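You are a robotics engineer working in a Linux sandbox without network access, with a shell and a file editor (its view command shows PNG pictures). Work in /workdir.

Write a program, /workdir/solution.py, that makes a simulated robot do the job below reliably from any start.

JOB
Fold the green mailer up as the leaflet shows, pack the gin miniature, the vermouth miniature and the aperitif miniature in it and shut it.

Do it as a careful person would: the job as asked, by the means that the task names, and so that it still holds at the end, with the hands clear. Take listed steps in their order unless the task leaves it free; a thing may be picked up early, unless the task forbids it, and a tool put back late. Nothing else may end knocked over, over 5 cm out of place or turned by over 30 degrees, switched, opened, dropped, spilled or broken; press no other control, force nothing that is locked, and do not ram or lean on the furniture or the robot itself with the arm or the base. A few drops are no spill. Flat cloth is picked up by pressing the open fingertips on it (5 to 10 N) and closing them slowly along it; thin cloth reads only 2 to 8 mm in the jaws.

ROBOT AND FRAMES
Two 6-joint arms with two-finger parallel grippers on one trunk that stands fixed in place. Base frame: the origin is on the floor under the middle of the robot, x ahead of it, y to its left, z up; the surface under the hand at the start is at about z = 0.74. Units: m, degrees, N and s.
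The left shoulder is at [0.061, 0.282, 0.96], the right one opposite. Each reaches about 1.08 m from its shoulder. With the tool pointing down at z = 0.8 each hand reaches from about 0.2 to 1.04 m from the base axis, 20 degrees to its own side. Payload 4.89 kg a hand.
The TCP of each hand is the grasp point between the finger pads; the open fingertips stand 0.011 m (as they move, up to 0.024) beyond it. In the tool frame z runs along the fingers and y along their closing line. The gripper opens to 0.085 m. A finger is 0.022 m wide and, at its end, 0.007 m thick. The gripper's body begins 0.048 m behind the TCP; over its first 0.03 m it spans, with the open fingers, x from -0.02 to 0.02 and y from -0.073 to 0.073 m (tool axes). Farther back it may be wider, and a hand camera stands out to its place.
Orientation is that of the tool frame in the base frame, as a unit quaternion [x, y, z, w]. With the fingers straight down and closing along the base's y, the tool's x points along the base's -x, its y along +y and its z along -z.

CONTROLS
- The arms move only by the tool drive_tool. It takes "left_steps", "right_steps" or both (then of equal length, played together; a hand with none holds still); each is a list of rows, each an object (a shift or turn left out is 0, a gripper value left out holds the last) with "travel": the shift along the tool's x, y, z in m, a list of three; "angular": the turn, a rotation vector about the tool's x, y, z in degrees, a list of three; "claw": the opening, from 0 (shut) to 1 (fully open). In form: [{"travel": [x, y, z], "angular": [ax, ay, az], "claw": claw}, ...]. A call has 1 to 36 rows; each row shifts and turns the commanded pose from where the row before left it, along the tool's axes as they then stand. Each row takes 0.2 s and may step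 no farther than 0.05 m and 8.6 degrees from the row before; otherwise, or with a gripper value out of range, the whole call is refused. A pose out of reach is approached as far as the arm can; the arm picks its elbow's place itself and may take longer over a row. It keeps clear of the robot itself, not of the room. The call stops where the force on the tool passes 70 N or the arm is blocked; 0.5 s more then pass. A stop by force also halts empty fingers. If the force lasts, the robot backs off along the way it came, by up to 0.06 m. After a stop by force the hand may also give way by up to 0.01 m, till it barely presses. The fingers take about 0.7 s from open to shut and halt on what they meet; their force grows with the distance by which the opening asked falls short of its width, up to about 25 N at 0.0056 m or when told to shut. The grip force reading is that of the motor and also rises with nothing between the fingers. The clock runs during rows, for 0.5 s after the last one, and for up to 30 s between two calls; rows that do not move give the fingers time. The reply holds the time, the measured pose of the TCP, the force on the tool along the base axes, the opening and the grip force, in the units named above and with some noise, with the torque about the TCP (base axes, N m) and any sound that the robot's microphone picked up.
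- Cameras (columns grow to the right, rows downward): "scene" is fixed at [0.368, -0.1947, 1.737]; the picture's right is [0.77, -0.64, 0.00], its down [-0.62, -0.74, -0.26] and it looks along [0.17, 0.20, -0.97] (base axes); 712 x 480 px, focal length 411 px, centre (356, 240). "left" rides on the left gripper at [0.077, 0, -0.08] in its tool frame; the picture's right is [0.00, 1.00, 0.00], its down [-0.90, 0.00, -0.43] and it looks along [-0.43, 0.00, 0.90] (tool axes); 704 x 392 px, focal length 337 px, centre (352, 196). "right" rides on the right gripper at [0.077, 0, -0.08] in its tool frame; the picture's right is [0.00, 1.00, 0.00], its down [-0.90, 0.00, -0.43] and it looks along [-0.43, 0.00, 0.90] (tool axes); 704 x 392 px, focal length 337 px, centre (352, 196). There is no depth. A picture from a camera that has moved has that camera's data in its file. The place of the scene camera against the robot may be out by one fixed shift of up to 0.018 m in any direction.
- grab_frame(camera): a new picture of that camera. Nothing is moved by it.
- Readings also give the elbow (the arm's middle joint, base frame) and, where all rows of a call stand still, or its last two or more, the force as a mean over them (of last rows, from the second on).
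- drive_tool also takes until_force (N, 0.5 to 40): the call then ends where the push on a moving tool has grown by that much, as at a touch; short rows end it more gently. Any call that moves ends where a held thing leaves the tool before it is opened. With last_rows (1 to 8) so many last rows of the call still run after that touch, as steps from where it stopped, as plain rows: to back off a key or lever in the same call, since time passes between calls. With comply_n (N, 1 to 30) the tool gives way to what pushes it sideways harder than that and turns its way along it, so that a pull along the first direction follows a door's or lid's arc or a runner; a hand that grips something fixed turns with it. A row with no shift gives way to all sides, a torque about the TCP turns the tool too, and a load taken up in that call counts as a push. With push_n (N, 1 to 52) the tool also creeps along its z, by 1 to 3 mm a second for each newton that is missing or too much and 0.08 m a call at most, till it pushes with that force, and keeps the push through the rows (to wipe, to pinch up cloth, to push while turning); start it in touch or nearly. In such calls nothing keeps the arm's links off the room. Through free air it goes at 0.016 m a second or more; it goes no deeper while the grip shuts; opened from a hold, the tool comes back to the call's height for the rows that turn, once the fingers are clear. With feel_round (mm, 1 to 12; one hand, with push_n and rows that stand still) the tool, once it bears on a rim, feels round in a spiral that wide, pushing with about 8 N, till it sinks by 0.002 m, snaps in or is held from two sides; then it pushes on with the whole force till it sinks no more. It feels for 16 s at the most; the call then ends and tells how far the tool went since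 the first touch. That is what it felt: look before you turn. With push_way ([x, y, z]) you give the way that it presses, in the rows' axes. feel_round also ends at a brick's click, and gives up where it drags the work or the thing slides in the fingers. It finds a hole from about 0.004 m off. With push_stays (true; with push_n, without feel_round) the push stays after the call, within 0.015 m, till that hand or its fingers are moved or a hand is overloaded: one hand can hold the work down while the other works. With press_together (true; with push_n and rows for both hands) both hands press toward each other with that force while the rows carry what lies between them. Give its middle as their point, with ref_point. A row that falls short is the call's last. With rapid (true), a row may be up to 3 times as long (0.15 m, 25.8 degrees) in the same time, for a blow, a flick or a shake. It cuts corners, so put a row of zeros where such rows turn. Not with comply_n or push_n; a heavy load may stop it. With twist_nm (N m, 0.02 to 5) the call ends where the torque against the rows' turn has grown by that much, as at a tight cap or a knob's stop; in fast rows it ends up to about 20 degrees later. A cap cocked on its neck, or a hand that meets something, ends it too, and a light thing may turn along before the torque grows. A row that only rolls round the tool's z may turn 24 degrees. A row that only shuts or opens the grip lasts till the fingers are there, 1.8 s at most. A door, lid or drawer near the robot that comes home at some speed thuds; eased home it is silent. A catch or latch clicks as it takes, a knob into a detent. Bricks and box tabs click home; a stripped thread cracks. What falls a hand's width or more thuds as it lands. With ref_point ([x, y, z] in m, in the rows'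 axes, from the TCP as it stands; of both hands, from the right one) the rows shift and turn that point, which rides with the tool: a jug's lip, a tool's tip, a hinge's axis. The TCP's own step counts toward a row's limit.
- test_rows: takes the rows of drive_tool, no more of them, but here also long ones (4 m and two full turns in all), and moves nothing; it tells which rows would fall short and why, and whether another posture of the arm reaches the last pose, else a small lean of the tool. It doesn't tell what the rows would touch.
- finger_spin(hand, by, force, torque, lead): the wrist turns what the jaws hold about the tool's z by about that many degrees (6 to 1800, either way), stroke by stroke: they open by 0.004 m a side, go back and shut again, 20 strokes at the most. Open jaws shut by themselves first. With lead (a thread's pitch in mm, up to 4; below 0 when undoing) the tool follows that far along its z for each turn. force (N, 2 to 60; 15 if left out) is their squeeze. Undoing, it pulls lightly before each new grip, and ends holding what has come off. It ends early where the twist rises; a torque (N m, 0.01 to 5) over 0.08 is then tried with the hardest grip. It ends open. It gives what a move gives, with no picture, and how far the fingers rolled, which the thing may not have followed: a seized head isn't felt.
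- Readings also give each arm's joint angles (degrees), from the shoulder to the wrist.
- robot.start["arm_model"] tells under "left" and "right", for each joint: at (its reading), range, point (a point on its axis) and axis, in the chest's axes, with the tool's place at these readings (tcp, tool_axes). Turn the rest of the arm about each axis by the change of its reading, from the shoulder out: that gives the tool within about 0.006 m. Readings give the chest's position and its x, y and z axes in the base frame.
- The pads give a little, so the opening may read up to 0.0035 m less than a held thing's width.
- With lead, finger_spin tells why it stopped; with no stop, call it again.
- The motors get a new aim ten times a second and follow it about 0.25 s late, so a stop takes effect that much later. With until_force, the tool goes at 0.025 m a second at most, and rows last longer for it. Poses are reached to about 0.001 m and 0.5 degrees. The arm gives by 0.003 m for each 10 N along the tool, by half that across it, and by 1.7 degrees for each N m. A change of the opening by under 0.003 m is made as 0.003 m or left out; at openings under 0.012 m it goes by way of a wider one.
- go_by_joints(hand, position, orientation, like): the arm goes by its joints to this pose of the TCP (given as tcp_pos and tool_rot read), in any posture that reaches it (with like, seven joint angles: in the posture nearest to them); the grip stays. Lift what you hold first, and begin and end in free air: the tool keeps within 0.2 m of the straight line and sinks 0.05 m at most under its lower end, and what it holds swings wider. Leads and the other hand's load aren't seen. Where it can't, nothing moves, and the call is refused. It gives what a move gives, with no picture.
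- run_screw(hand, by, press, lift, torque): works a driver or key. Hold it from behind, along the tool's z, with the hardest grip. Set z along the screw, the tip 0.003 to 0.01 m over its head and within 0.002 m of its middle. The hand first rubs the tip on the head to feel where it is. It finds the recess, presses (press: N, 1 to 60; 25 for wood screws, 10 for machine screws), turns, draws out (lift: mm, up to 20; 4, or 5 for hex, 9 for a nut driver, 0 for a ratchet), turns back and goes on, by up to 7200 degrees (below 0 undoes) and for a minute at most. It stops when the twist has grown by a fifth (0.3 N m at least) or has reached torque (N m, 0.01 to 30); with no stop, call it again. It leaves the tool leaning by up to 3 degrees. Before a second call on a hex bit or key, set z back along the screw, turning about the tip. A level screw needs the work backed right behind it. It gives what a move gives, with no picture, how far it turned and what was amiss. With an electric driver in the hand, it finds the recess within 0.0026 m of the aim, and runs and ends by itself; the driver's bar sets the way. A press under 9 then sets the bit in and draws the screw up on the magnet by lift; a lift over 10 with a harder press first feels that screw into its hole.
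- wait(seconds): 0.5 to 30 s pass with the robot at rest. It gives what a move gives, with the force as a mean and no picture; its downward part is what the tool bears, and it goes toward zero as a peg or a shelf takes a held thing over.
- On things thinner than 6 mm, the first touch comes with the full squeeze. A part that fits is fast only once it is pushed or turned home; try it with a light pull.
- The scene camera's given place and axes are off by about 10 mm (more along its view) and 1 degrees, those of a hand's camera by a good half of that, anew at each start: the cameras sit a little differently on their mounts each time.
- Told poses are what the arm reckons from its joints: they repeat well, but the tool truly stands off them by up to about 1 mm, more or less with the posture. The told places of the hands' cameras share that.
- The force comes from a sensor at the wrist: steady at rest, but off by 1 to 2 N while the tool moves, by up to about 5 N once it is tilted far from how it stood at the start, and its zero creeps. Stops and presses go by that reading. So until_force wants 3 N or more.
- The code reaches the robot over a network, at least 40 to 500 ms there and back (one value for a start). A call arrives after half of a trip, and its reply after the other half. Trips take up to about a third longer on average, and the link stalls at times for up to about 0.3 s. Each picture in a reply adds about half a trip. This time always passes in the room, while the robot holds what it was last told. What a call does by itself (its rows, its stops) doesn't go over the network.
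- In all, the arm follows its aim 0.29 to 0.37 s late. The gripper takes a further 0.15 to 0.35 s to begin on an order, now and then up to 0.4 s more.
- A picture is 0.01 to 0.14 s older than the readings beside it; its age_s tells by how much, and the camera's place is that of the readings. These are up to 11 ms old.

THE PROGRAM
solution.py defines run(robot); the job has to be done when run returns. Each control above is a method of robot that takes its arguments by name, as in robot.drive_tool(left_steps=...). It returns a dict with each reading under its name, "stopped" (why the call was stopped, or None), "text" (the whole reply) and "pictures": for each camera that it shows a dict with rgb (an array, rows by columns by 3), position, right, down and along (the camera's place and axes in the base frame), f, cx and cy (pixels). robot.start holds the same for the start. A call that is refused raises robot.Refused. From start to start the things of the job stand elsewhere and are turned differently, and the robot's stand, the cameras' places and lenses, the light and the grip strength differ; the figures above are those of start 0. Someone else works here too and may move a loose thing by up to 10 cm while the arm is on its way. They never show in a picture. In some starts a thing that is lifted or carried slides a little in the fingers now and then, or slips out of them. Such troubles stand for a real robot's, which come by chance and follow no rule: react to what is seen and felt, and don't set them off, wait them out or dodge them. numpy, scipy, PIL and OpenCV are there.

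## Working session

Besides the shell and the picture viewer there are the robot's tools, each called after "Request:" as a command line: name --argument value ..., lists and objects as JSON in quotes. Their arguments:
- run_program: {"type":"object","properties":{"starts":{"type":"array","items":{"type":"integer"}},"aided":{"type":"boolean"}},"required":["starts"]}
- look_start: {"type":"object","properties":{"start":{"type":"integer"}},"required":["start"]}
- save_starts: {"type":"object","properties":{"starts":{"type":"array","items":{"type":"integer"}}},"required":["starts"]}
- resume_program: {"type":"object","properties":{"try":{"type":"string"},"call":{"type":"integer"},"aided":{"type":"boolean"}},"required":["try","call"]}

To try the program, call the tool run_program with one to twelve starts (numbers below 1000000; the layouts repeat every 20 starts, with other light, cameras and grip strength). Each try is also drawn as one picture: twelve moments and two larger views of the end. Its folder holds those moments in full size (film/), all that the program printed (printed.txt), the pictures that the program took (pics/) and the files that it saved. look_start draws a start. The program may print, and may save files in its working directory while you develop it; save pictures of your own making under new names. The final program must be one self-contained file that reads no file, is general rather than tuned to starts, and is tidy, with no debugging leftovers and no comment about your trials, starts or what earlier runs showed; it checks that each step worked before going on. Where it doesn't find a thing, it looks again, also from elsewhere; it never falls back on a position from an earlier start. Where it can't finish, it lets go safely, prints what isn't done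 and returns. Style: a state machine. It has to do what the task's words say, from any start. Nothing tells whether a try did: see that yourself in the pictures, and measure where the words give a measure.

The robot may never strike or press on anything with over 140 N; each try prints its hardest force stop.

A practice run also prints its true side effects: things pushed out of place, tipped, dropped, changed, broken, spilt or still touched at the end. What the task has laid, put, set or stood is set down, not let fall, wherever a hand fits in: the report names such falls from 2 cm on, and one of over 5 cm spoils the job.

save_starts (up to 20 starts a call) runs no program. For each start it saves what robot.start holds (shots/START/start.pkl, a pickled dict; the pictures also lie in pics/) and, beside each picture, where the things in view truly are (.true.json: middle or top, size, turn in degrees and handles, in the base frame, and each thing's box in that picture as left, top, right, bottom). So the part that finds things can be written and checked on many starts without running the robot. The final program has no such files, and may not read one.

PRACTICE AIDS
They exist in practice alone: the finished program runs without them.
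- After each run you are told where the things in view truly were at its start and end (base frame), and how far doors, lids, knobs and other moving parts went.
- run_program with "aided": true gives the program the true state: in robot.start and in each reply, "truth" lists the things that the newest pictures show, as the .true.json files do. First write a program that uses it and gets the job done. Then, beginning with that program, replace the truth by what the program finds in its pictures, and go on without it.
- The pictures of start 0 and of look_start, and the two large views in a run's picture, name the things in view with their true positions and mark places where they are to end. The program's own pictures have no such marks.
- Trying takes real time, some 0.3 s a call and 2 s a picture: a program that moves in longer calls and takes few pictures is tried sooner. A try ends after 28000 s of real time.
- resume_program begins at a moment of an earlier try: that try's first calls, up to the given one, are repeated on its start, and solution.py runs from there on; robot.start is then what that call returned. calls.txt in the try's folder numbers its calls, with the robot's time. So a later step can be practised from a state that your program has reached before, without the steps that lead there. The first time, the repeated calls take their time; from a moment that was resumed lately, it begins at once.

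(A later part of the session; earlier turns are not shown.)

```bash
cd /workdir && cat dev/st1.py
```

```text
SIDE={1:('right','left'),-1:('left','right')}
def mir(sg,p,yaw,lx,ly,claw=None):
    w=([sg*p[0],p[1],p[2]],ori(sg*yaw,sg*lx,ly))
    return w if claw is None else w+(claw,)
def park(G,tag):
    G.go(left=[([-200,-30,230],ori(0,-20,0),0)],right=[([200,-30,230],ori(0,20,0),0)])
    G.shot('scene',tag); G.from_truth(); print('== end of',tag,'t=%.1f'%G.last['clock'])
def front(G):
    OL=ori(0,-20,15); OR=ori(0,0,1); X=22
    G.go(left=[([X,80,100],OL,0),([X,80,15],OL)],right=[([X,-135,100],OR,0),([X,-145,10],OR)])
    G.go(left=[([X,77,-3],OL)],right=[([X,-145,0],OR)],settle=2,step=5)
    def arc(a,r0): return ([X,59-11-r0*cosd(a),r0*sind(a)],OR)
    r0=179
    G.go(right=[arc(0,r0)],settle=2,step=3)
    G.go(right=[arc(a,r0+a*0.06) for a in (3,8,14,20,27,37)],settle=2,step=8)
    G.go(right=[arc(25,r0),arc(20,r0),arc(15,r0+5),arc(15,r0+15)],settle=2,step=8)
    OU=ori(0,0,-35)
    G.go(right=[([X,-150,12],OU),([X,-112,12],OU)],step=10)
    OL=ori(-90,-30,0)
    G.go(left=[([X,80,30],None),([0,0,35],OL),([0,0,0],OL)],step=8,settle=2); G.shot('right'); G.from_truth()
    def P(th):
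        lean=float(np.clip(th-115,-35,0)); u,z=push2d(th,lean,d=15); return ([X,-59+u,z],ori(0,0,lean))
    G.go(right=[P(a) for a in range(30,101,10)],settle=2,step=10); G.show('front'); G.truth()
    G.go(right=[P(a) for a in (80,60,45)]+[([X+10,-135,80],None)],step=15); G.truth('   back')
    OR=ori(90,40,0)
    G.go(right=[([200,-50,150],ori(45,30,0)),([200,230,100],OR,0),([120,259,30],OR)])
    def P(th,r=203):
        k=np.interp(th,[10,40,90],[0,0.7,1])
        return ([76-12*k,59+r*cosd(th)+np.interp(th,[10,60,110],[0,10,14]),r*sind(th)-22-8*k],ori(90,40,0))
    G.go(right=[([110,259,14],OR),P(10)],step=10,settle=2); G.show(); G.truth()
    G.go(right=[P(a) for a in (15,20,30,40,50,60,70,80,92)],step=20,settle=2); G.show(); G.truth()
    G.go(right=[P(a) for a in (70,50,35)]+[([150,240,130],None)],step=25); G.truth()
    G.go(left=[([-20,-15,100],OL)])
    park(G,'front')
def back2(G):
    OL=ori(-90,-30,0); X=-20
    def P(th,L=239,d=25):
        u,z=push2d(th,0,L=L,d=d,half=8); return ([X,59-u,z+3],ori(90,20,0))
    G.go(left=[([-148,0,100],OL,0),([-148,0,20],OL)],right=[([200,200,260],ori(90,20,0)),([X,275,220],ori(90,20,0))])
    G.go(left=[([-148,0,-1],OL)],right=[([X,275,130],None)],step=12,settle=2); G.show(); G.truth()
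    G.go(right=[P(a) for a in range(45,126,10)],step=25,settle=2); G.show(); G.truth()
    G.go(right=[P(130,160),P(135,100),P(140,80)],step=15,settle=2); G.show(); G.truth()
    for a in (150,160,168): G.go(right=[P(a,80)],step=3,settle=2); G.show('back'); G.truth()
    G.go(right=[P(150,80),P(140,80),P(130,160),P(120),P(100),P(80),P(70),([150,160,280],ori(90,20,0))],step=25); G.shot('left'); G.from_truth()
    X=-25
    def P(th):
        lean=float(np.clip(th-95,-35,0)); u,z=push2d(th,lean,d=15); return ([X,-59+u,z+1],ori(0,8,lean))
    G.go(right=[([220,30,230],ori(45,20,0)),([100,-130,150],ori(0,8,-20)),([X,-140,70],ori(0,8,-35)),P(35)])
    G.go(right=[P(a) for a in range(50,141,10)],settle=2,step=10); G.show('front'); G.truth()
    for a in (155,168): G.go(right=[P(a)],settle=2,step=3); G.show('front'); G.truth()
    G.go(right=[P(a) for a in range(160,60,-20)]+[([X,-110,100],None)],step=15); G.truth('   back')
    G.go(left=[([-170,0,100],OL)])
    park(G,'back2')
def earpose(sg,fb,e,z=13,rho=44):
    E=[-55,0,45,90,135,170]
    if fb<0: yaw=0; lx=np.interp(e,E,[0,0,22,30,20,8]); ly=np.interp(e,E,[-15,-15,-15,-5,5,8])
    else: yaw=np.interp(e,E,[90,90,90,60,60,60]); lx=np.interp(e,E,[45,45,45,32,32,10]); ly=np.interp(e,E,[15,15,0,-18,-22,-30]); z+=2
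    R=ori(yaw,lx,ly); n=np.array([sind(e),fb*cosd(e),0])
    sup=11*abs(n@R[:,0])+7.3*abs(n@R[:,1])+1.5
    c=np.array([90,fb*59.,0])+rho*np.array([cosd(e),-fb*sind(e),0])+sup*n
    return mir(sg,[c[0],c[1],z],yaw,lx,ly)
def ears(G,sg):
    w,h=SIDE[sg]
    G.go(**{h:[mir(sg,[-50,-12,110],-90,-15,0,0),mir(sg,[-45,-8,15],-90,-15,0)]})
    G.go(**{h:[mir(sg,[-45,-8,-5],-90,-15,0)]},step=6)
    for fb in (1,-1):
        P=lambda e,z=13:earpose(sg,fb,e,z)
        s=P(-50)
        G.go(**{w:[mir(sg,[200,fb*60,130],0 if fb<0 else 90,25,0),([sg*190,fb*140,110],s[1]),([sg*125,fb*140,30],s[1]),([sg*112,fb*125,15],s[1])]})
        for es in (range(-45,91,15),(105,120,135,150),(160,166)):
            G.go(**{w:[P(e) for e in es]},step=10,settle=2); G.show('ear',w); G.truth()
        G.go(**{w:[P(150),P(130,40),P(120,80),mir(sg,[150,-20,110],0 if fb<0 else 90,25,-10)]},step=15); G.truth()
    G.go(**{h:[mir(sg,[-60,-12,110],-90,-12,0,0)]})
    park(G,'ears%d'%sg)
def hold(G,sg,X=-45):
    w,h=SIDE[sg]
    G.go(**{h:[mir(sg,[X-10,-8,110],-90,-10,0,0),mir(sg,[X,-8,15],-90,-10,0)]})
    G.go(**{h:[mir(sg,[X,-8,-5],-90,-10,0)]},step=6)
def square(G,sg):
    w,h=SIDE[sg]
    def P(th,L=239,d=25):
        u,z=push2d(th,0,L=L,d=d,half=8); return mir(sg,[50,59-u,z+3],90,25,0)
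    G.go(**{w:[mir(sg,[200,120,280],90,25,0),mir(sg,[50,170,260],90,25,0),P(68)]})
    G.go(**{w:[P(a) for a in (80,88,93)]},step=15,settle=2); G.show('sq back',w); G.truth()
    G.go(**{w:[P(70),mir(sg,[200,120,260],90,25,0)]},step=30); G.truth()
    def P(th):
        u,z=push2d(th,-20,d=15); return mir(sg,[60,-59+u,z],0,10,-20)
    G.go(**{w:[mir(sg,[200,-100,150],0,10,-20),mir(sg,[60,-110,80],0,10,-20),P(60)]})
    G.go(**{w:[P(a) for a in (75,85,90)]},step=6,settle=2); G.show('sq front',w); G.truth()
    G.go(**{w:[P(60),mir(sg,[100,-110,100],0,10,-20),mir(sg,[220,-50,120],45,10,-10)]},step=30); G.truth()
def side_lift(G,sg):
    w,h=SIDE[sg]
    G.go(**{w:[mir(sg,[250,0,110],90,0,0,0),mir(sg,[250,0,12],90,0,0)]})
    G.go(**{w:[mir(sg,[250,0,-0.3],90,0,0)]},step=5,settle=2); G.show()
    def arc(a): 
        r=np.interp(a,[0,8,15,25,45],[130.5,130.5,129,125.5,119]); return mir(sg,[93.4+11+r*cosd(a),0,-0.3+r*sind(a)],90,0,0)
    G.go(**{w:[arc(0)]},step=3,settle=2); G.show('pre',w)
    G.go(**{w:[arc(a) for a in (2,5,10)]},step=3,settle=2); G.show('',w); G.truth()
    G.go(**{w:[arc(a) for a in (15,20,25)]},step=8,settle=2); G.show('',w); G.truth()
    G.go(**{w:[arc(a) for a in (35,45)]},step=8,settle=2); G.show('',w); G.truth()
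    G.go(**{w:[mir(sg,[225,0,55],90,0,0),mir(sg,[255,0,40],90,0,0)]},step=15,settle=2); G.shot(w)
def side_roll(G,sg):
    w,h=SIDE[sg]; LY=-8; T=np.array([90,66.5])
    def P(a):
        lean=np.interp(a,[30,90],[30,0]); E=np.array([93.4,1.5])+135*np.array([cosd(a),sind(a)])
        c=E-22*np.array([sind(lean),cosd(lean)])+12*np.array([cosd(lean),-sind(lean)])
        return mir(sg,[c[0],0,c[1]],0,lean,LY,0)
    G.go(**{w:[mir(sg,[260,0,30],0,35,0),mir(sg,[250,0,8],0,35,0)]})
    G.go(**{w:[mir(sg,[225,0,8],0,35,0)]+[P(a) for a in range(15,96,10)]},step=12,settle=2); G.show('up',w); G.truth()
    def S(x,z,op=70): return mir(sg,[x+op/2,0,z],0,0,LY,op/85.2)
    def Q(al,op=70,r=50):
        c=T+r*np.array([cosd(al),sind(al)])+3*np.array([sind(al),-cosd(al)])
        return S(c[0]+7,c[1],op)
    G.go(**{w:[Q(105,0),Q(120,20),Q(135,50),Q(150,70),Q(165),Q(180)]},step=8,settle=2); G.show('',w); G.truth()
    def A(al,r):
        c=T+r*np.array([cosd(al),sind(al)])+4.8*np.array([sind(al),-cosd(al)]); return S(*c)
    G.go(**{w:[A(195,48),A(210,50),A(225,52),A(240,55),S(66,13),S(70,10)]},step=6,settle=2); G.show('',w); G.truth()
    G.go(**{w:[S(75,10.5),S(80,11.5),S(85,12.5)]},step=3,settle=2); G.show(''); G.truth()
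    G.go(**{w:[S(78,11,24)]},step=8,settle=2); G.show('',w); G.truth()
    G.go(**{w:[S(90,11,0)]},step=5,settle=5); G.show('pinch',w); G.truth()
    G.go(**{w:[S(70,12,40)]},step=5,settle=2); G.show('open',w); G.truth()
    G.go(**{w:[S(70,85,40),S(90,85,0),S(90,85,0),S(90,85,0),S(90,74,0)]},step=20); G.truth()
    G.go(**{w:[S(90,58,0)]},step=3,settle=2); G.show('press',w); G.truth()
    G.go(**{w:[S(90,110,0)],h:[mir(sg,[-55,-8,110],-90,-10,0,0)]})
    park(G,'side')
def wrap(a): return (a+180)%360-180
def psi(R): return np.degrees(np.arctan2(-R[1,0],-R[0,0]))
def swing(G,h,p,yaw,ly,claw):
    a=psi(G.R[h]); fy=np.degrees(np.arctan2(G.B[1,0],G.B[0,0]))+90; b=wrap(fy+yaw); p0=G.tip(h)
    G.go(**{h:[(p0+(np.array(p)-p0)*t,rot('z',a+(b-a)*t-fy)@ori(0,0,ly),claw) for t in (1/3,2/3,1)]})
def pack(G,T,name,h,X,last=False):
    box=(G.c.copy(),G.B.copy()); t=T[name+' miniature']; ly=0 if last else -20; gy=-36 if last else 12
    G.setbox(t['centre'][0]*1000,t['centre'][1]*1000,t['yaw']+(0 if last else 180)); R=ori(0,0,ly)
    swing(G,h,[0,gy,120],0,ly,0.9); G.shot(h)
    zt=8
    G.go(**{h:[([0,gy,40],R),([0,gy,zt],R)]},step=15)
    G.go(**{h:[([0,gy,zt],R,0.4)]},settle=4); G.show('grip',h); print('  tcp z',G.last[h+'_tcp_pos'][2],G.last[h+'_grasp_force'])
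    G.go(**{h:[([0,gy,115],R)]},step=25,settle=3); G.show('up',h); G.shot(h)
    G.c,G.B=box
    sx=1 if h=='right' else -1
    swing(G,h,[sx*290,0,115],0,ly,0.4); G.go(**{h:[([sx*150,-50,115],R),([X,gy-15,115],R),([X,gy+5,100],R)]})
    G.go(**{h:[([X,gy+5,zt+12],R)]},step=15); G.go(**{h:[([X,gy+5,zt+2.5],R)]},step=4,settle=2); G.show('down',h)
    G.go(**{h:[([X,gy+5,zt+3.5],R,0.59)]},settle=3); G.show('open',h); G.shot(h)
    if not last:
        s=np.sign(X)
        def P(x,l,up=0):
            Q=ori(0,-s*l,ly); return (np.array([s*x,gy+5,13])+Q@[0,-s*25,-up],Q)
        G.go(**{h:[P(-3,10),P(5,20),P(18,28),P(30,30)]},step=6,settle=2); G.show('push',h)
        G.go(**{h:[P(26,30),P(26,30,30),([0,0,80],R),([0,-10,115],R)]},step=20)
    else: G.go(**{h:[([X,gy+5,45],R),([X,gy,115],R)]},step=20)
    G.shot(h)
    for t in G.last['truth']:
        if 'miniature' in t['name']: print('   ',t['name'],G.B.T@(np.array(t['centre'])*1000-G.c),t['yaw'],t['tilt'])
    G.go(**{h:[([sx*150,-50,130],R,0),([sx*290,0,150],ori(0,0,0),0)]})
def packall(G):
    G.shot('scene'); G.from_truth(); T={t['name']:t for t in G.last['truth']}
    for n,c,y in (('gin',(.777,.257),93),('vermouth',(.693,.346),-60),('aperitif',(.711,-.203),-100)): T[n+' miniature']={'centre':c,'yaw':y}
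    G.go(left=[([-290,0,150],ori(0,0,0),0)]); pack(G,T,'gin',"left",22); pack(G,T,"vermouth","left",-22); pack(G,T,'aperitif','right',0,True)
    park(G,'pack')
def wingpose(sg,e,z=108,rho=38):
    E=[0,30,60,90,120,150,170]
    yaw=np.interp(e,E,[0,0,0,20,30,10,0]); lx=np.interp(e,E,[20,30,42,45,35,25,15]); ly=np.interp(e,E,[30,28,15,0,-22,-33,-35])
    R=ori(yaw,lx,ly); n=np.array([sind(e),cosd(e),0]); sup=11*abs(n@R[:,0])+7.3*abs(n@R[:,1])+1.5
    return mir(sg,np.array([82,60.5,z])+rho*np.array([cosd(e),-sind(e),0])+sup*n,yaw,lx,ly,0)
def wing(G,sg):
    w,h=SIDE[sg]; P=lambda e:wingpose(sg,e)
    G.go(**{h:[mir(sg,[-70,-65,130],-90,-20,0,0),mir(sg,[-35,-60,82],-90,-20,0)]})
    G.go(**{h:[mir(sg,[-35,-60,63],-90,-20,0)]},step=5,settle=2); G.show('hold',h)
    G.go(**{w:[mir(sg,[260,20,150],0,20,15,0),mir(sg,[220,110,120],0,20,30),P(-25)]})
    for es in ((0,15,30,45),(60,75,90),(105,120,135,150),(160,170,180)):
        G.go(**{w:[P(e) for e in es]},step=10,settle=2); G.show('wing',w); G.truth()
    G.go(**{w:[P(e) for e in (160,140,120,100,85,70)]+[mir(sg,[190,30,130],0,35,0)]},step=20); G.truth()
    G.go(**{h:[mir(sg,[-35,-60,80],-90,-20,0),mir(sg,[-70,-90,130],-90,-20,0,0)]})
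    park(G,'wing')
def lidpt(al,ta,d,ly):
    """fingertip that touches the tuck d from its crease; al: lid's opening, ta: tuck's fold"""
    b=al-ta; u=np.array([-cosd(b),sind(b)]); n=np.array([sind(b),cosd(b)])
    c=np.array([59,66.5])+114.7*np.array([-cosd(al),sind(al)])+d*u+1.5*n
    f=np.array([cosd(ly),-sind(ly)]); c=c+11*np.sign(f@n)*f
    return ([-10,c[0],c[1]],ori(0,-10,ly),0)
def lid(G):
    A=ori(90,15,-40); X=-20
    def T(al,ta,d,ly=5):
        w=lidpt(al,ta,d,ly); return ([X,w[0][1],w[0][2]],ori(0,-12,ly),0)
    G.go(right=[([150,-120,130],ori(45,15,-20),0),([X+5,-100,70],A),([X+5,-65,56],A)],left=[([-200,60,280],ori(0,-10,0),0),([X,100,270],ori(0,-10,10)),T(97,0,40,10)])
    G.go(left=[T(a,0,40,10) for a in (90,80,70)],step=15,settle=2); G.show('70'); G.truth()
    G.go(left=[T(a,0,40,10) for a in (60,52,45)],step=15,settle=2); G.show('45'); G.truth()
    G.go(right=[([40,-110,50],A),([220,-100,80],ori(90,20,-15)),([250,60,100],ori(90,20,10))])
    G.go(left=[T(a,0,42) for a in (35,25,15,8,2)],step=15,settle=2); G.show('0','left'); G.truth()
    A=ori(90,20,20)
    G.go(right=[([180,120,80],A),([X+3,110,60],A),([X+3,66,30],A)])
    G.go(left=[T(2,15,45),T(2,30,48),T(2,43,50)],step=8,settle=2); G.show('bend'); G.truth()
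    def E(y,z,ly=0): return ([X,y-11*cosd(ly),z+11*sind(ly)],ori(0,-12,ly),0)
    G.go(left=[T(2,42,58),E(-110,33,3),E(-110,27,0)],step=5,settle=2); G.show('edge'); G.truth()
    for ws in ([(-102,30,0)],[(-94,38,0)],[(-80,52,0)],[(-68,71,-5),(-64,75,-8)],[(-52,77,-12)],[(-52,65,-12)]):
        G.go(left=[E(*w) for w in ws],step=5,settle=2); G.show(str(ws[-1])); G.truth()
    G.shot('left')
    def Lp(al,s=92):
        c=np.array([59,66.5])+s*np.array([-cosd(al),sind(al)])+1.5*np.array([sind(al),cosd(al)])
        return ([40,c[0]+7,c[1]],ori(90,22,15),0)
    G.go(right=[([X+10,110,60],A),([60,100,170],A),Lp(58)])
    for a in (40,30,20):
        G.go(right=[Lp(a)],step=8,settle=2); G.show(str(a)); G.truth()
    G.go(left=[E(-56,76,-12),E(-90,85,-12),([-150,-120,130],ori(0,-15,-10))],step=15); G.truth()
    G.go(right=[Lp(12),Lp(6)],step=8,settle=2); G.show('6'); G.truth()
    G.go(right=[Lp(-6)],step=4,settle=3,until_force=20); G.show('press'); G.truth()
    G.go(right=[Lp(20),([150,0,150],ori(90,22,0))],settle=5,step=10); G.truth()
    park(G,'lid')
    G.r.wait(seconds=10); G.shot('scene')
```

```bash
cd /workdir && cat dev/base1.py && cat src/z_debug.py src/x_collect.py src/x_t.py dev/vt1.py dev/L dev/mont.py
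```

```text
import numpy as np, cv2, pickle
from scipy.spatial.transform import Rotation as Rot
np.set_printoptions(precision=1,suppress=True,linewidth=200)
H=('left','right')
_log=open('log.txt','w')
_print=print
def print(*a): _print(*a,file=_log,flush=True)
def f3(v): return ','.join('%.1f'%x for x in v)
def unit(v):
    v=np.asarray(v,float); return v/np.linalg.norm(v)
def rot(ax,deg):
    v=np.zeros(3); v['xyz'.index(ax)]=np.radians(deg); return Rot.from_rotvec(v).as_matrix()
def tipext(claw):
    dy=claw*42.6-5.7
    return np.sqrt(57.5**2-dy**2)-44+11
DOWN=np.array([[0,-1,0],[-1,0,0],[0,0,-1.]])  # box frame: camera on -Y, tool y along -X
def ori(yaw=0,lx=0,ly=0):
    """wrist leans lx deg toward +X and ly deg toward +Y"""
    return rot('x',-ly)@rot('y',lx)@rot('z',yaw)@DOWN
class Rig:
    """mm; all poses in the box frame, of the fingertip middle"""
    def __init__(s,robot):
        s.r=robot; s.last=robot.start if 'left_tcp_pos' in robot.start else {**robot.start,**robot.wait(seconds=0.5)}; s.p={}; s.R={}; s.claw={}; s.n=0; s.seen={}
        for h in H: s.sync(h); s.claw[h]=float(np.clip(s.last[h+'_gripper_width']/0.085,0,1))
        s.B=np.eye(3); s.c=np.zeros(3)
    def sync(s,h):
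        s.p[h]=np.array(s.last[h+'_tcp_pos'])*1000; s.R[h]=Rot.from_quat(s.last[h+'_tool_rot']).as_matrix()
    def setbox(s,x,y,yaw): s.c=np.array([x,y,740.]); s.B=rot('z',yaw)
    def tip(s,h,meas=False):
        if meas: p=np.array(s.last[h+'_tcp_pos'])*1000; R=Rot.from_quat(s.last[h+'_tool_rot']).as_matrix()
        else: p,R=s.p[h],s.R[h]
        return s.B.T@(p+R[:,2]*tipext(s.claw[h])-s.c)
    def force(s,h): return s.B.T@np.array(s.last[h+'_wrist_force'])
    def go(s,left=None,right=None,step=40,ang=8,settle=0,**k):
        W={h:w for h,w in (('left',left),('right',right)) if w is not None}
        N=max(len(w) for w in W.values()); rows={h:[] for h in W}
        for i in range(N):
            seg={}; n=1
            for h,ws in W.items():
                w=ws[min(i,len(ws)-1)]
                cl=w[2] if len(w)>2 else s.claw[h]
                Q=s.R[h] if len(w)<2 or w[1] is None else s.B@w[1]
                q=s.c+s.B@np.array(w[0],float)-Q[:,2]*tipext(cl)
                rv=Rot.from_matrix(s.R[h].T@Q).as_rotvec()
                n=max(n,int(np.ceil(max(np.linalg.norm(q-s.p[h])/step,np.degrees(np.linalg.norm(rv))/ang)-1e-6)))
                seg[h]=(q-s.p[h],rv,cl)
            for h,(d,rv,cl) in seg.items():
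                for j in range(n):
                    rows[h].append({'travel':(s.R[h].T@d/n/1000).tolist(),'angular':np.degrees(rv/n).tolist(),'claw':cl})
                    s.R[h]=s.R[h]@Rot.from_rotvec(rv/n).as_matrix()
                s.p[h]=s.p[h]+d; s.claw[h]=cl
        for h in W: rows[h]+=[{}]*settle
        n=len(next(iter(rows.values())))
        for i in range(0,n,36):
            s.last=s.r.drive_tool(**{h+'_steps':v[i:i+36] for h,v in rows.items()},**k)
            if 'out of reach' in s.last['text']: print(s.last['text'][:300]); raise SystemExit
            if s.last['stopped']:
                print('  stopped:',s.last['stopped'])
                for h in H: s.sync(h)
                break
        for h in W:
            e=s.tip(h,True)-s.tip(h)
            if np.linalg.norm(e)>20: print('  OFF',h,e,s.last['text'].split('clock')[0])
        t=s.last['text']
        for l in t.split('\n'):
            if l and not l.startswith(('clock','left_','right_','chest','left joints','right joints','stops so far','stopped in')): print('   >',l)
        return s.last
    def show(s,tag='',*hs):
        print(tag,'t=%.1f'%s.last['clock'],' | '.join(f"{h[0]} {f3(s.tip(h,True))} e {f3(s.tip(h,True)-s.tip(h))} F {f3(s.force(h))} w{s.last[h+'_gripper_width']*1000:.0f}" for h in (hs or H)))
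    def truth(s,tag=''):
        T={t['name']:t for t in s.last['truth']}
        m=T.get('green mailer')
        print(tag,'T:',f"{s.B.T@(np.array(m['centre'])*1000-s.c)} {m['yaw']:.0f} {m['tilt']}" if m else '',' '.join(f"{''.join(w[0] for w in n[13:].split()).upper()}={t['now']:.0f}" for n,t in sorted(T.items()) if 'now' in t and abs(t['now']-s.seen.get(n,0))>0.7))
        s.seen.update({n:t['now'] for n,t in T.items() if 'now' in t and abs(t['now']-s.seen.get(n,0))>0.7})
        return T
    def shot(s,c,tag=''):
        s.last={**s.last,**s.r.grab_frame(camera=c)}; s.n+=1
        im=s.last['pictures'][c]['rgb'][:,:,::-1].copy(); cv2.putText(im,f'{s.n} {tag}',(5,20),0,0.6,(0,255,255),2)
        cv2.imwrite(f's{s.n:02d}.png',im)
        if 'truth' in s.last: s.truth(f'[{s.n} {tag}]')
    def from_truth(s):
        if not any(t['name']=='green mailer' for t in s.last.get('truth',[])): s.shot('scene')
        T={t['name']:t for t in s.last['truth']}; m=T['green mailer']
        s.setbox(m['centre'][0]*1000,m['centre'][1]*1000,m['yaw'])
def sind(a): return np.sin(np.radians(a))
def cosd(a): return np.cos(np.radians(a))
def push2d(th,lean,L=65,d=22,half=11):
    """tip middle (u,z) from the hinge; u points from the panel to the base; lean>0: wrist toward the base"""
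    e=np.array([-cosd(th),sind(th)]); n=np.array([-sind(th),-cosd(th)])
    up=np.array([sind(lean),cosd(lean)]); fw=np.array([cosd(lean),-sind(lean)])
    if th<90+lean:
        E=L*e+1.5*n+[0,1.5]
        dd=min(d,(E[1]-1.5-max(0,-2*half*fw[1]*-1))/up[1]) if lean<0 else min(d,(E[1]-1.5)/up[1])
        c=E-dd*up
    else: c=(L-d)*e+1.5*n+[0,1.5]
    return c-half*fw


# ======================================================= development only
import pickle, time
_log = open("log.txt", "w")
def log(*a):
    print(*a, file=_log, flush=True)
def f3(v): return ','.join('%.1f' % x for x in v)
def truth_of(reply):
    return {t['name']: t for t in reply.get('truth', [])}
def true_frame(T, name='green mailer'):
    t = T[name]; return Frame(t['centre'][0] * 1000, t['centre'][1] * 1000, t['yaw'])
def show(arms, frame, tag='', *sides):
    log(tag, 't=%.1f' % arms.reply['clock'], ' | '.join(
        f"{HAND[s][0]} {f3(frame.to_local(arms.measured(s).tip))} e {f3((arms.measured(s).tip - arms.aim[s].tip) @ frame.axes)} F {f3(arms.force(s) @ frame.axes)} w{arms.gap(s):.0f}" for s in (sides or SIDES[::-1])))

def run(robot):
    A = Arms(robot); sets = []
    def grab(tag, cams=("scene", "left", "right")):
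        S = {'tag': tag, 'pics': {}, 'truth': {}}
        for c in cams:
            r = robot.grab_frame(camera=c); S['pics'][c] = r['pictures'][c]; S['truth'].update(truth_of(r))
        S['reply'] = {k: v for k, v in A.reply.items() if k not in ('pictures', 'truth')}
        sets.append(S); return S['truth']
    def both(F, *a, **k):
        A.move({s: [F.mirror(s).way(*a, **k)] for s in SIDES}, settle=1)
    F = Frame(620, 0, -90)
    both(F, 380, -40, 330, 90, 12); T = grab('survey')
    B = true_frame(T).shifted(0, 57); F = Frame(*B.xy, -90)
    both(F, 200, -190, 300, 15, 20, -10); grab('front')
    both(F, 190, 0, 220, 120, 10, 0); grab('near')
    for n in ('gin', 'vermouth', 'aperitif'):
        t = T.get(n + ' miniature')
        if t is None: log('no', n); continue
        P = true_frame(T, n + ' miniature'); s = -1 if P.xy[1] > B.xy[1] else 1
        w = P.shifted(yaw=180).way(0, 12, 120, 0, 0, -20, gap=80)
        if abs(A.split(s, w)[2] - A.azimuth(s, w)) > 150: w = P.way(0, 12, 120, 0, 0, -20, gap=80)
        A.move({s: [w]}, settle=1); grab(n, (HAND[s],))
        A.move({s: [raised(w, -75)]}, settle=1); grab(n + ' low', (HAND[s],))
        A.move({s: [w, F.mirror(s).way(250, 0, 220, 90, 10, 0)]})
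    # drag test
    both(F, 300, 0, 200, 90, 10); T = grab('before', ('scene',)); B = true_frame(T)
    need = wrap(-90 - B.yaw); d = float(np.clip(need, -50, 50))
    best = min(([(200, 0), (-200, 0)], [(-200, 0), (200, 0)], [(0, 265), (30, -92)], [(30, -92), (0, 265)]),
               key=lambda p: abs(wrap(bearing(np.subtract(p[1], p[0])) + B.yaw + d / 2 - 90)))
    def W(k, s, z):
        Bk = B.shifted(0, 57, d * k).shifted(0, -57); p = Bk.to_base([*best[0 if s == 1 else 1], 0])
        return Frame(p[0], p[1], -90 + d * (k - .5), s).way(0, 0, z, 45, 0, 0)
    A.move({s: [W(0, s, 100), W(0, s, 15)] for s in SIDES}); A.sync(*SIDES)
    A.move({s: [W(0, s, -1.5)] for s in SIDES}, step=5, settle=2); show(A, F, 'press')
    A.move({s: [W(k, s, -1.5) for k in np.linspace(0, .5, 5)] for s in SIDES}, step=15); show(A, F, 'half')
    A.move({s: [W(k, s, -1.5) for k in np.linspace(.5, 1, 5)] for s in SIDES}, step=15, settle=2); show(A, F, 'end')
    A.move({s: [W(1, s, 100)] for s in SIDES}); both(F, 380, -40, 330, 90, 12); T = grab('after'); B2 = true_frame(T)
    log('turn asked', d, 'got', wrap(B2.yaw - B.yaw), 'centre moved', B2.shifted(0, 57).xy - B.shifted(0, 57).xy, best)
    pickle.dump(sets, open('sets.pkl', 'wb'))

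def run(robot):
    A = Arms(robot); B = Frame(513,140,-64); d=-26; best=[(200,0),(-200,0)]; F=Frame(600,0,-90)
    log(A.reply['left_joint angles'],A.reply['right_joint angles'])
    def W(k, s, z):
        Bk = B.shifted(0, 57, d * k).shifted(0, -57); p = Bk.to_base([*best[0 if s == 1 else 1], 0])
        return Frame(p[0], p[1], -90 + d * (k - .5), s).way(0, 0, z, 45, 0, 0)
    A.move({s: [W(0, s, -1.5)] for s in SIDES}, step=5, settle=2); show(A, F, 'press')
    try:
        for k in np.linspace(0.125,1,8):
            A.move({s: [W(k, s, -1.5)] for s in SIDES}, step=15); show(A, F, 'k%.2f'%k); log('   ',A.reply['left_joint angles'])
    except Setback as e: log(e); show(A,F)
    A.move({s: [raised(A.aim[s],100)] for s in SIDES})
    for x,y,z,lx,ly in [(380,333,45,0,-20),(380,333,10,0,0),(330,333,10,0,0),(300,300,10,0,0),(300,200,10,0,0),(300,100,10,0,-35),(300,0,10,0,-35),(250,0,10,0,-40),(200,0,10,0,-40),(243,290,300,20,-10),(300,290,300,20,-10),(880,0,0,0,0),(840,0,0,0,0),(900,200,0,0,0),(950,300,0,0,0)]:
        w=Frame(x,y,-90,-1).way(0,0,z,0,lx,ly); old=dict(A.aim); rows=A.plan({-1:[w]},45)[-1]; A.aim=old
        r=robot.test_rows(left_steps=rows); log((x,y,z,lx,ly),r['text'][:330].replace('\n',' // '))
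    log(r.keys())
import sys,pickle,time,numpy as np,os
os.makedirs('/tmp/dry',exist_ok=True); os.chdir('/tmp/dry')
exec(''.join(open('/workdir/src/'+f).read() for f in ('a_core.py','b_card.py','c_eyes.py','z_debug.py')))
np.set_printoptions(precision=2,suppress=True,linewidth=200)
def overlay(view,mailer,reach=4):
    im=np.clip(view.rgb[:,:,::-1]*1.3,0,255).astype(np.uint8).copy()
    for n,o in OUTLINES.items(): cv2.polylines(im,[np.int32(np.round(8*np.clip(view.project(mailer.on_face(n,o,view.eye)),-3000,3000)))],True,(255,255,0),1,cv2.LINE_AA,3)
    for n,(p,nn,px) in view.edges(mailer,reach).items():
        for q in px: cv2.circle(im,(int(round(q[0])),int(round(q[1]))),1,(0,0,255),-1)
    return im
if __name__=='__main__':
  for s in (0,5,14):
    S=pickle.load(open(f'/workdir/runs/039_start{s}/sets.pkl','rb')); E=Eyes(None)
    shots=[[View(c,p,E.wood) for c,p in x['pics'].items()] for x in S[:3]]
    T=true_frame(S[0]['truth']); t=time.time()
    m=E.search(shots[0][:1],Mailer(Frame(600,0,0)),range(-180,180,4)); t1=time.time()
    print(s,'coarse',m.frame.xy-T.xy,wrap(m.frame.yaw-T.yaw),'%.1fs'%(t1-t))
    for sub in ((0,1,2),(0,1),(0,2)):
        E.errors={c:np.zeros(6) for c in E.errors}; t1=time.time()
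        m2,share=E.calibrate([shots[i] for i in sub],[m.frame]*len(sub))
        print('  cal',sub,m2.frame.xy-T.xy,'%.2f'%wrap(m2.frame.yaw-T.yaw),'share %.2f %.1fs'%(share,time.time()-t1),*E.errors.values())
    E.errors={c:np.zeros(6) for c in E.errors}; m2,share=E.calibrate(shots,[m.frame]*3)
    print('  rms',np.array([np.sqrt(np.mean(v.misfit(m2,v.edges(m2,3))**2)) for vs in shots for v in vs]))
    V=[View(c,p,E.wood) for c,p in S[-1]['pics'].items()]; T=true_frame(S[-1]['truth'])
    for v in V: v.correct(E.errors[v.camera])
    m=E.search(V,m2,range(-180,180,4))
    for vs in ([V[0]],[V[1]],[V[2]],V):
        m3,share=E.refine(vs,m,{}); print('  after',[v.camera for v in vs],m3.frame.xy-T.xy,'%.2f'%wrap(m3.frame.yaw-T.yaw),'%.2f'%share)
    if s==5: cv2.imwrite('/workdir/v/a.jpg',np.vstack([cv2.resize(overlay(v,m2),None,fx=2,fy=2,interpolation=cv2.INTER_CUBIC) for v in (shots[2][1],shots[2][2])]),[1,88])
#!/bin/bash
cut -c1-200 $(ls -d /workdir/runs/*|tail -1)/log.txt
import sys,glob,cv2,numpy as np,os
d=sys.argv[1] if len(sys.argv)>1 and sys.argv[1]!='-' else sorted(glob.glob('/workdir/runs/*'))[-1]
fs=sorted(glob.glob(d+'/s[0-9]*.png'))
if len(sys.argv)>2: fs=[d+'/s%02d.png'%int(k) for k in sys.argv[2].split(',')]
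ims=[]
for f in fs:
    im=cv2.imread(f)
    if im.shape[0]>400: im=im[44:436,4:708]
    ims.append(cv2.resize(im,(704,392)))
nc=2 if len(ims)<=6 else 3
if nc==3: ims=[cv2.resize(i,(528,294),interpolation=cv2.INTER_AREA) for i in ims]
while len(ims)%nc: ims.append(np.zeros_like(ims[0]))
cv2.imwrite('/workdir/v/a.jpg',np.vstack([np.hstack(ims[k:k+nc]) for k in range(0,len(ims),nc)]),[1,90])
print(d,len(fs))
```

```bash
cd /workdir && cat dev/model.py && cat dev/dry.py && ls runs | tail -20 && cat shots/0/pics/*scene*.true.json | head -c 3500
```

```text
"""offline models: card, gripper, arm.  mm."""
import numpy as np, cv2
from scipy.spatial.transform import Rotation as Rot
def rect(x0,x1,y0,y1): return [(x0,y0),(x1,y0),(x1,y1),(x0,y1)]
PAN={'B':(None,None,None,rect(-93.4,93.4,-59,59)),
 'FW':('B',(0,-59),(0,-1),rect(-90,90,-124,-59)),
 'BW':('B',(0,59),(0,1),rect(-90,90,59,124)),
 'L':('BW',(0,124),(0,1),rect(-82,82,124,238.7)),
 'TF':('L',(0,238.7),(0,1),[(-76.5,238.7),(76.5,238.7),(76.5,278),(70.6,292),(56.5,298),(-56.5,298),(-70.6,292),(-76.5,278)])}
for n,s in (('R',1),('L',-1)):
    m=lambda P:[(s*x,y) for x,y in P]
    ear=[(90,62),(141,62.5),(144.5,66.5),(144.5,107),(120,120),(90,122)]
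    PAN[n+'FE']=('FW',(s*90,0),(s,0),m([(x,-y) for x,y in ear]))
    PAN[n+'BE']=('BW',(s*90,0),(s,0),m(ear))
    PAN[n+'OW']=('B',(s*93.4,0),(s,0),m(rect(93.4,158.4,-60.5,60.5)))
    PAN[n+'WT']=(n+'OW',(s*158.4,0),(s,0),m(rect(158.4,165,-57,57)))
    PAN[n+'IW']=(n+'WT',(s*165,0),(s,0),m([(165,-56.5),(228.5,-54),(228.5,54),(165,56.5)]))
    PAN[n+'LW']=('L',(s*82,0),(s,0),m([(82,127),(102,132),(117,144),(130,160),(137,175),(137,214),(125,230),(82,233)]))
def frames(A):
    F={}
    for n,(par,p,d,_) in PAN.items():
        if par is None: F[n]=(np.eye(3),np.array([0,0,1.5])); continue
        R0,t0=F[par]; p=np.array([*p,0.]); R=Rot.from_rotvec(np.cross([*d,0.],[0,0,1.])*np.radians(A.get(n,0))).as_matrix()
        F[n]=(R0@R,t0+R0@(p-R@p))
    return F
def polydist(P,q):
    P=np.array(P,float); a=P; b=np.roll(P,-1,0); e=b-a
    w=q[:,None]-a; t=np.clip((w*e).sum(2)/(e*e).sum(1),0,1)
    d=np.linalg.norm(w-t[...,None]*e,axis=2).min(1)
    c=e[:,0]*w[...,1]-e[:,1]*w[...,0]
    return np.where((c>=0).all(1)|(c<=0).all(1),0,d)
def prism(P,x0,x1,h):
    P=np.array(P,float); out=[]
    xs=np.linspace(x0,x1,int((x1-x0)/h)+2)
    for a,b in zip(P,np.roll(P,-1,0)):
        for t in np.linspace(0,1,int(np.linalg.norm(b-a)/h)+2): out+=[(x,*(a+t*(b-a))) for x in xs]
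    g=np.array([(y,z) for y in np.arange(P[:,0].min(),P[:,0].max(),h) for z in np.arange(P[:,1].min(),P[:,1].max(),h)])
    if len(g):
        g=g[polydist(P,g)==0]; out+=[(x,*v) for v in g for x in (x0,x1)]
    return np.array(out)
def bar(a,b,r):
    a=np.array(a,float); b=np.array(b,float); e=(b-a)/np.linalg.norm(b-a)*r; n=np.array([-e[1],e[0]])
    return [a-e,a-.7*e+.7*n,a+n,b+n,b+.7*e+.7*n,b+e,b+.7*e-.7*n,b-n,a-n,a-.7*e-.7*n]
_g={}
def grip(claw):
    """points in the tool frame with origin at the fingertip middle -> dict part: points"""
    k=round(claw,2)
    if k in _g: return _g[k]
    w=claw*42.7; J=np.array([w+7.5,-44.5]); S=np.array([13.2,J[1]-np.sqrt(57.5**2-(J[0]-13.2)**2)])
    a=np.arctan2(37,44)-np.arctan2(J[0]-S[0],J[1]-S[1]); D=S+[17.4,-6]; K=D+[31.5*np.cos(a)+3.7*np.sin(a),31.5*np.sin(a)-3.7*np.cos(a)]
    C=J+[18,-6.5]
    one={'pad':prism(rect(w,w+7.3,-37.5,0),-11,11,2),'fol':prism([(w+6,-7),(w+13.5,-8),(w+30.5,-48),(w+28,-56),(w+2,-48)],-12.5,12.5,2.5),
         'link':np.vstack([prism(bar(S,J,6),-19.5,19.5,3),prism(bar(C,K,6),-7,7,3),prism(bar(K,D,7),-11,11,4)])}
    out={n:np.vstack([p,p*[1,-1,1]]) for n,p in one.items()}
    z0=S[1]+8; th=np.linspace(0,2*np.pi,60)
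    out['body']=np.vstack([prism(rect(-38,38,z0-20,z0),-22,22,4)]+[np.c_[r*np.cos(th),r*1.05*np.sin(th),np.full(60,z)] for z,r in [(z0-5,30)]+[(z,38) for z in np.arange(z0-15,-230,-4)]])
    from_tcp=np.sqrt(57.5**2-(claw*42.6-5.7)**2)-33
    c=prism(rect(-21,21,-28,2),-16,16,4)@Rot.from_euler('y',-25.5,degrees=True).as_matrix().T+[77,0,-80-from_tcp]
    out['cam']=np.vstack([c,prism(rect(-12,12,-125-from_tcp,-110-from_tcp),35,80,4)])
    out['knob']=prism(rect(-25,25,-111-from_tcp,-69-from_tcp),-66,-30,4)
    _g[k]=out; return out
def clear(A,p,R,claw=0,lim=8):
    F=frames(A); res={}
    for part,P in grip(claw).items():
        W=P@R.T+p
        if W[:,2].min()<lim: res['table']=min(res.get('table',(99,'')),(round(W[:,2].min(),1),part))
        for n,(Rn,t) in F.items():
            q=(W-t)@Rn; q=q[abs(q[:,2])<lim+1.5]
            if not len(q): continue
            d=polydist(PAN[n][3],q[:,:2]); z=abs(q[:,2])-1.5
            d=np.where(d>0,np.hypot(d,np.maximum(z,0)),z).min()
            if d<lim: res[n]=min(res.get(n,(99,'')),(round(d,1),part))
    return ' '.join(f'{n}:{v[0]}{v[1][0]}' for n,v in res.items())
def ik(hand,tcp,R):
    """base frame mm -> joints, capsules; None if out of reach"""
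    M=np.diag([1,1 if hand=='right' else -1,1.]); p=M@tcp; zt=M@R[:,2]; xt=M@R[:,0]
    B=np.array([60,-420,960.]); W=p-242*zt-B
    q1=np.arctan2(W[1],W[0])-np.arcsin(134/np.hypot(*W[:2])); u=np.array([np.cos(q1),np.sin(q1),0]); v=np.array([-u[1],u[0],0]); z=np.array([0,0,1.])
    n=np.cross(v,zt); n/=np.linalg.norm(n); W2=W+100*n; a,h=W2@u,W2[2]; r=np.hypot(a,h)
    if r>816: return None
    q4=np.arccos((r*r-425**2-392**2)/(2*425*392)); q2=np.arctan2(a,h)-np.arctan2(392*np.sin(q4),425+392*np.cos(q4))
    q5=q2+q4+np.arctan2(-n[2],-n@u); q6=np.arccos(zt@v); q7=np.arctan2(np.cross(n,xt)@zt,n@xt)
    E=425*(np.sin(q2)*u+np.cos(q2)*z)
    caps=[(138*v,E+138*v,58),(E+190*v,E-30*v,60),(E+7*v,W2-127*v,45),(W2-160*v,W2,42),(W2+30*n,W,42),(W-30*zt,W+165*zt,42)]
    caps=[(M@(x+B),M@(y+B),rr) for x,y,rr in caps]
    return np.degrees([q1,q2,q4,q5,q6,q7]),caps,r
def capdist(A,B):
    t=np.linspace(0,1,12)[:,None]; best=(1e9,)
    for i,(a,b,r) in enumerate(A):
        P=a+t*(b-a)
        for j,(c,d,s) in enumerate(B):
            e=d-c; k=np.clip((P-c)@e/(e@e),0,1)[:,None]
            best=min(best,(np.linalg.norm(P-c-k*e,axis=1).min()-r-s,i,j))
    return best
def draw(items,fn='v/a.png',sc=1.3):
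    """items: list of (A,[(p,R,claw)..]); each drawn from the front, the side and above"""
    rows=[]
    for A,Gs in items:
        F=frames(A); row=[]
        for ax,org in (((0,2),(.5,.93)),((1,2),(.5,.93)),((0,1),(.5,.55))):
            im=np.full((340,460,3),255,np.uint8); f=lambda P:np.c_[460*org[0]+P[:,ax[0]]*sc*.8,340*org[1]-P[:,ax[1]]*sc*.8].astype(int)
            for p,R,c in Gs:
                for part,P in grip(c).items():
                    q=f(P@R.T+p); q=q[(q[:,0]>=0)&(q[:,0]<460)&(q[:,1]>=0)&(q[:,1]<340)]; im[q[:,1],q[:,0]]=(0,0,255) if part=='pad' else (140,140,140)
            for n,(Rn,t) in F.items(): cv2.polylines(im,[f(np.c_[PAN[n][3],np.zeros(len(PAN[n][3]))]@Rn.T+t)],True,(0,130,0),1,cv2.LINE_AA)
            row.append(im)
        rows.append(np.hstack(row))
    cv2.imwrite(fn,np.vstack(rows))
from scipy.spatial import cKDTree
_c={}
def cloud(claw,sub=4):
    k=(round(claw,2),sub)
    if k not in _c:
        P=np.vstack(list(grip(claw).values())); _,i=np.unique(np.round(P/sub),axis=0,return_index=True); _c[k]=P[i]
    return _c[k]
def cl(F,p,R,claw=0,ignore=(),lim=25,skip=0):
    """least distance to the card (skip: mm of fingertip left out)"""
    P=cloud(claw); W=P[P[:,2]<=-skip]@R.T+p; best=(lim,'')
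    for n,(Rn,t) in F.items():
        if n in ignore: continue
        q=(W-t)@Rn; Q=np.array(PAN[n][3]); q=q[(abs(q[:,2])<best[0]+1.5)&(q[:,:2]>Q.min(0)-best[0]).all(1)&(q[:,:2]<Q.max(0)+best[0]).all(1)]
        if not len(q): continue
        d=polydist(Q,q[:,:2]); z=abs(q[:,2])-1.5
        best=min(best,(round(float(np.where(d>0,np.hypot(d,np.maximum(z,0)),z).min()),1),n))
    return best
def tree(poses): return cKDTree(np.vstack([cloud(w[2] if len(w)>2 else 0,6)@w[1].T+w[0] for w in poses]))
def gg(T,p,R,claw=0): return round(float(min(40,T.query(cloud(claw,6)@R.T+p,distance_upper_bound=40)[0].min())),1)
"""dry run of solution.py on a perfect robot: reach and arm/arm distance"""
import sys,pickle,numpy as np
sys.path.insert(0,'/workdir/dev'); from model import *
from scipy.spatial import cKDTree
class Fake:
    class Refused(Exception): pass
    def __init__(s,x=551,y=15,yaw=-80):
        s.start=pickle.load(open('/workdir/shots/9/start.pkl','rb')); s.st=dict(s.start); s.n=0; s.t=0; s.claw={'left':1,'right':1}
        s.start['truth']=s.st['truth']=[{'name':'green mailer','centre':[x/1e3,y/1e3,.741],'yaw':yaw,'tilt':0}]
    def drive_tool(s,left_steps=None,right_steps=None,**k):
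        s.n+=1; S={'left':left_steps,'right':right_steps}; N=len(left_steps or right_steps); worst=(1e9,); gg=(99,); msg=set(); s.t+=N*.2+.8
        for i in range(N):
            C={}; P={}
            for h,rows in S.items():
                p=np.array(s.st[h+'_tcp_pos']); R=Rot.from_quat(s.st[h+'_tool_rot'])
                if rows:
                    r=rows[i]; p=p+R.apply(r.get('travel',[0,0,0])); R=R*Rot.from_rotvec(r.get('angular',[0,0,0]),degrees=True)
                    s.st[h+'_tcp_pos']=p; s.st[h+'_tool_rot']=R.as_quat()
                if rows: s.claw[h]=r.get('claw',s.claw[h])
                c=s.claw[h]; P[h]=(p*1000+R.as_matrix()[:,2]*(np.sqrt(57.5**2-(c*42.6-5.7)**2)-33),R,c)
                a=ik(h,p*1000,R.as_matrix())
                if a is None or a[2]>808: msg.add(h+' reach'); continue
                q=a[0]; C[h]=a[1]
                if abs(q[5])>165 or not 20<q[4]<160 or q[2]>160 or q[3]<-60: msg.add(h+' joint %s'%(np.round(q,-1),))
            if len(C)==2: worst=min(worst,capdist(C['left'],C['right'])+(i,))
            if np.linalg.norm(P['left'][0]-P['right'][0])<300:
                Q={h:{n:R.apply(v[::5])+p for n,v in grip(c).items()} for h,(p,R,c) in P.items()}
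                T=cKDTree(np.vstack(list(Q['right'].values()))); names=sum([[n]*len(v) for n,v in Q['right'].items()],[])
                for n,v in Q['left'].items():
                    d,j=T.query(v,distance_upper_bound=20); m=d.argmin()
                    if d[m]<20: gg=min(gg,(round(d[m]),n,names[j[m]],i))
        if worst[0]<25 or msg or gg[0]<20: print('call',s.n,'arms %.0f links %d,%d row %d'%worst if len(worst)>1 else '',list(msg)[:3],gg)
        s.st['clock']=s.t
        return dict(s.st)
    def grab_frame(s,camera): s.n+=1; return {'pictures':s.start['pictures'],'truth':s.st['truth']}
    def wait(s,seconds): s.n+=1; return dict(s.st)
if __name__=='__main__':
    import os; os.makedirs('/tmp/dry',exist_ok=True); os.chdir('/tmp/dry'); sys.path.insert(0,'/workdir'); import solution
    F=Fake(*map(float,sys.argv[1:])); solution.run(F); print('calls',F.n,'time %.0f'%F.t)
028_start9
029_start9
030_start9
031_start9
032_start9
033_start9
034_start9
035_start9
036_start9
037_start9
038_start9
039_start0
039_start1
039_start13
039_start14
039_start15
039_start19
039_start5
039_start6
040_start19
{"time_s": 0.0, "things": [{"name": "green mailer", "centre": [0.614, -0.12, 0.742], "size": [0.186, 0.118, 0.003], "yaw": -14.0, "tilt": 0, "foot_top_z": [0.74, 0.743], "box": [375, 221, 467, 297]}, {"name": "gin miniature", "centre": [0.52, 0.189, 0.75], "size": [0.044, 0.097, 0.02], "yaw": -7.0, "tilt": 0, "foot_top_z": [0.74, 0.76], "box": [298, 171, 328, 208]}, {"name": "green mailer inside", "top": [0.615, -0.116, 0.743], "size": [0.142, 0.091], "yaw": -14.0}, {"name": "vermouth miniature", "centre": [0.805, 0.244, 0.75], "size": [0.044, 0.097, 0.02], "yaw": -55.0, "tilt": 0, "foot_top_z": [0.74, 0.76], "box": [371, 91, 393, 127]}, {"name": "aperitif miniature", "centre":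 [0.56, -0.345, 0.75], "size": [0.044, 0.097, 0.02], "yaw": 149.0, "tilt": 0, "foot_top_z": [0.74, 0.76], "box": [455, 325, 481, 371]}, {"name": "green mailer tuck flap", "centre": [0.679, 0.14, 0.742], "handles": [[0.684, 0.16, 0.741]], "moves": "turns", "axis": [0.97, -0.24, 0.0], "pivot": [0.672, 0.112, 0.742], "now": 0.0, "shut_open": [90.0, 0.0], "box": [342, 147, 404, 187]}, {"name": "green mailer front wall", "centre": [0.592, -0.208, 0.742], "moves": "turns", "axis": [-0.97, 0.24, 0.0], "pivot": [0.6, -0.177, 0.742], "now": -0.0, "shut_open": [90.0, 0.0], "box": [398, 264, 479, 322]}, {"name": "green mailer right front ear", "centre": [0.705, -0.235, 0.742], "handles": [[0.726, -0.237, 0.742]], "moves": "turns", "axis": [-0.24, -0.97, 0.0], "pivot": [0.679, -0.231, 0.742], "now": -0.0, "shut_open": [90.0, 0.0], "box": [466, 256, 496, 287]}, {"name": "copper tray", "centre": [0.645, 0.495, 0.751], "size": [0.245, 0.245, 0.022], "yaw": -90.0, "tilt": 0, "foot_top_z": [0.74, 0.762], "box": [217, 25, 339, 135]}, {"name": "green mailer left front ear", "centre": [0.48, -0.179, 0.742], "handles": [[0.461, -0.17, 0.742]], "moves": "turns", "axis": [0.24, 0.97, 0.0], "pivot": [0.505, -0.188, 0.742], "now": -0.0, "shut_open": [90.0, 0.0], "box": [379, 298, 410, 326]}, {"name": "green mailer lid", "centre": [0.658, 0.056, 0.742], "moves": "turns", "axis": [0.97, -0.24, 0.0], "pivot": [0.644, 0.0, 0.742], "now": 0.0, "shut_open": [90.0, 0.0], "box": [348, 162, 427, 228]}, {"name": "green mailer left lid wing", "centre": [0.555, 0.082, 0.742], "handles": [[0.535, 0.1, 0.742]], "moves": "turns", "axis": [0.24, 0.97, 0.0], "pivot": [0.578, 0.074, 0.742], "now": 0.0, "shut_open": [90.0, 0.0], "box": [332, 191, 367, 228]}, {"name": "green mailer right outer wall", "centre": [0.737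, -0.15, 0.742], "moves": "turns", "axis": [-0.24, -0.97, 0.0], "pivot": [0.705, -0.142, 0.742], "now": -0.0, "shut_open": [90.0, 0.0], "box": [444, 210, 491, 263]}, {"name": "green mailer right lid wing", "centre": [0.761, 0.031, 0.742], "handles": [[0.787, 0.037, 0.742]], "moves": "turns", "axis": [-0.24, -0.97, 0.0], "pivot": [0.737, 0.035, 0.742], "now": -0.0, "shut_open": [90.0, 0.0], "box": [407, 162, 437, 199]}, {"name": "green mailer right wall top", "centre": [0.771, -0.159, 0.742], "moves": "turns", "axis": [-0.24, -0.97, 0.0], "pivot": [0.768, -0.158, 0.742], "now": -0.0, "shut_open": [90.0, 0.0], "box": [467, 210, 492, 251]}, {"name": "green mailer left outer wall", "centre": [0.492, -0.089, 0.742], "moves": "turns", "axis": [0.24, 0.97, 0.0], "pivot": [0.524, -0.097, 0.742], "now": -0.1, "shut_open": [90.0, 0.0], "box": [350, 253, 397, 310]}]}
```

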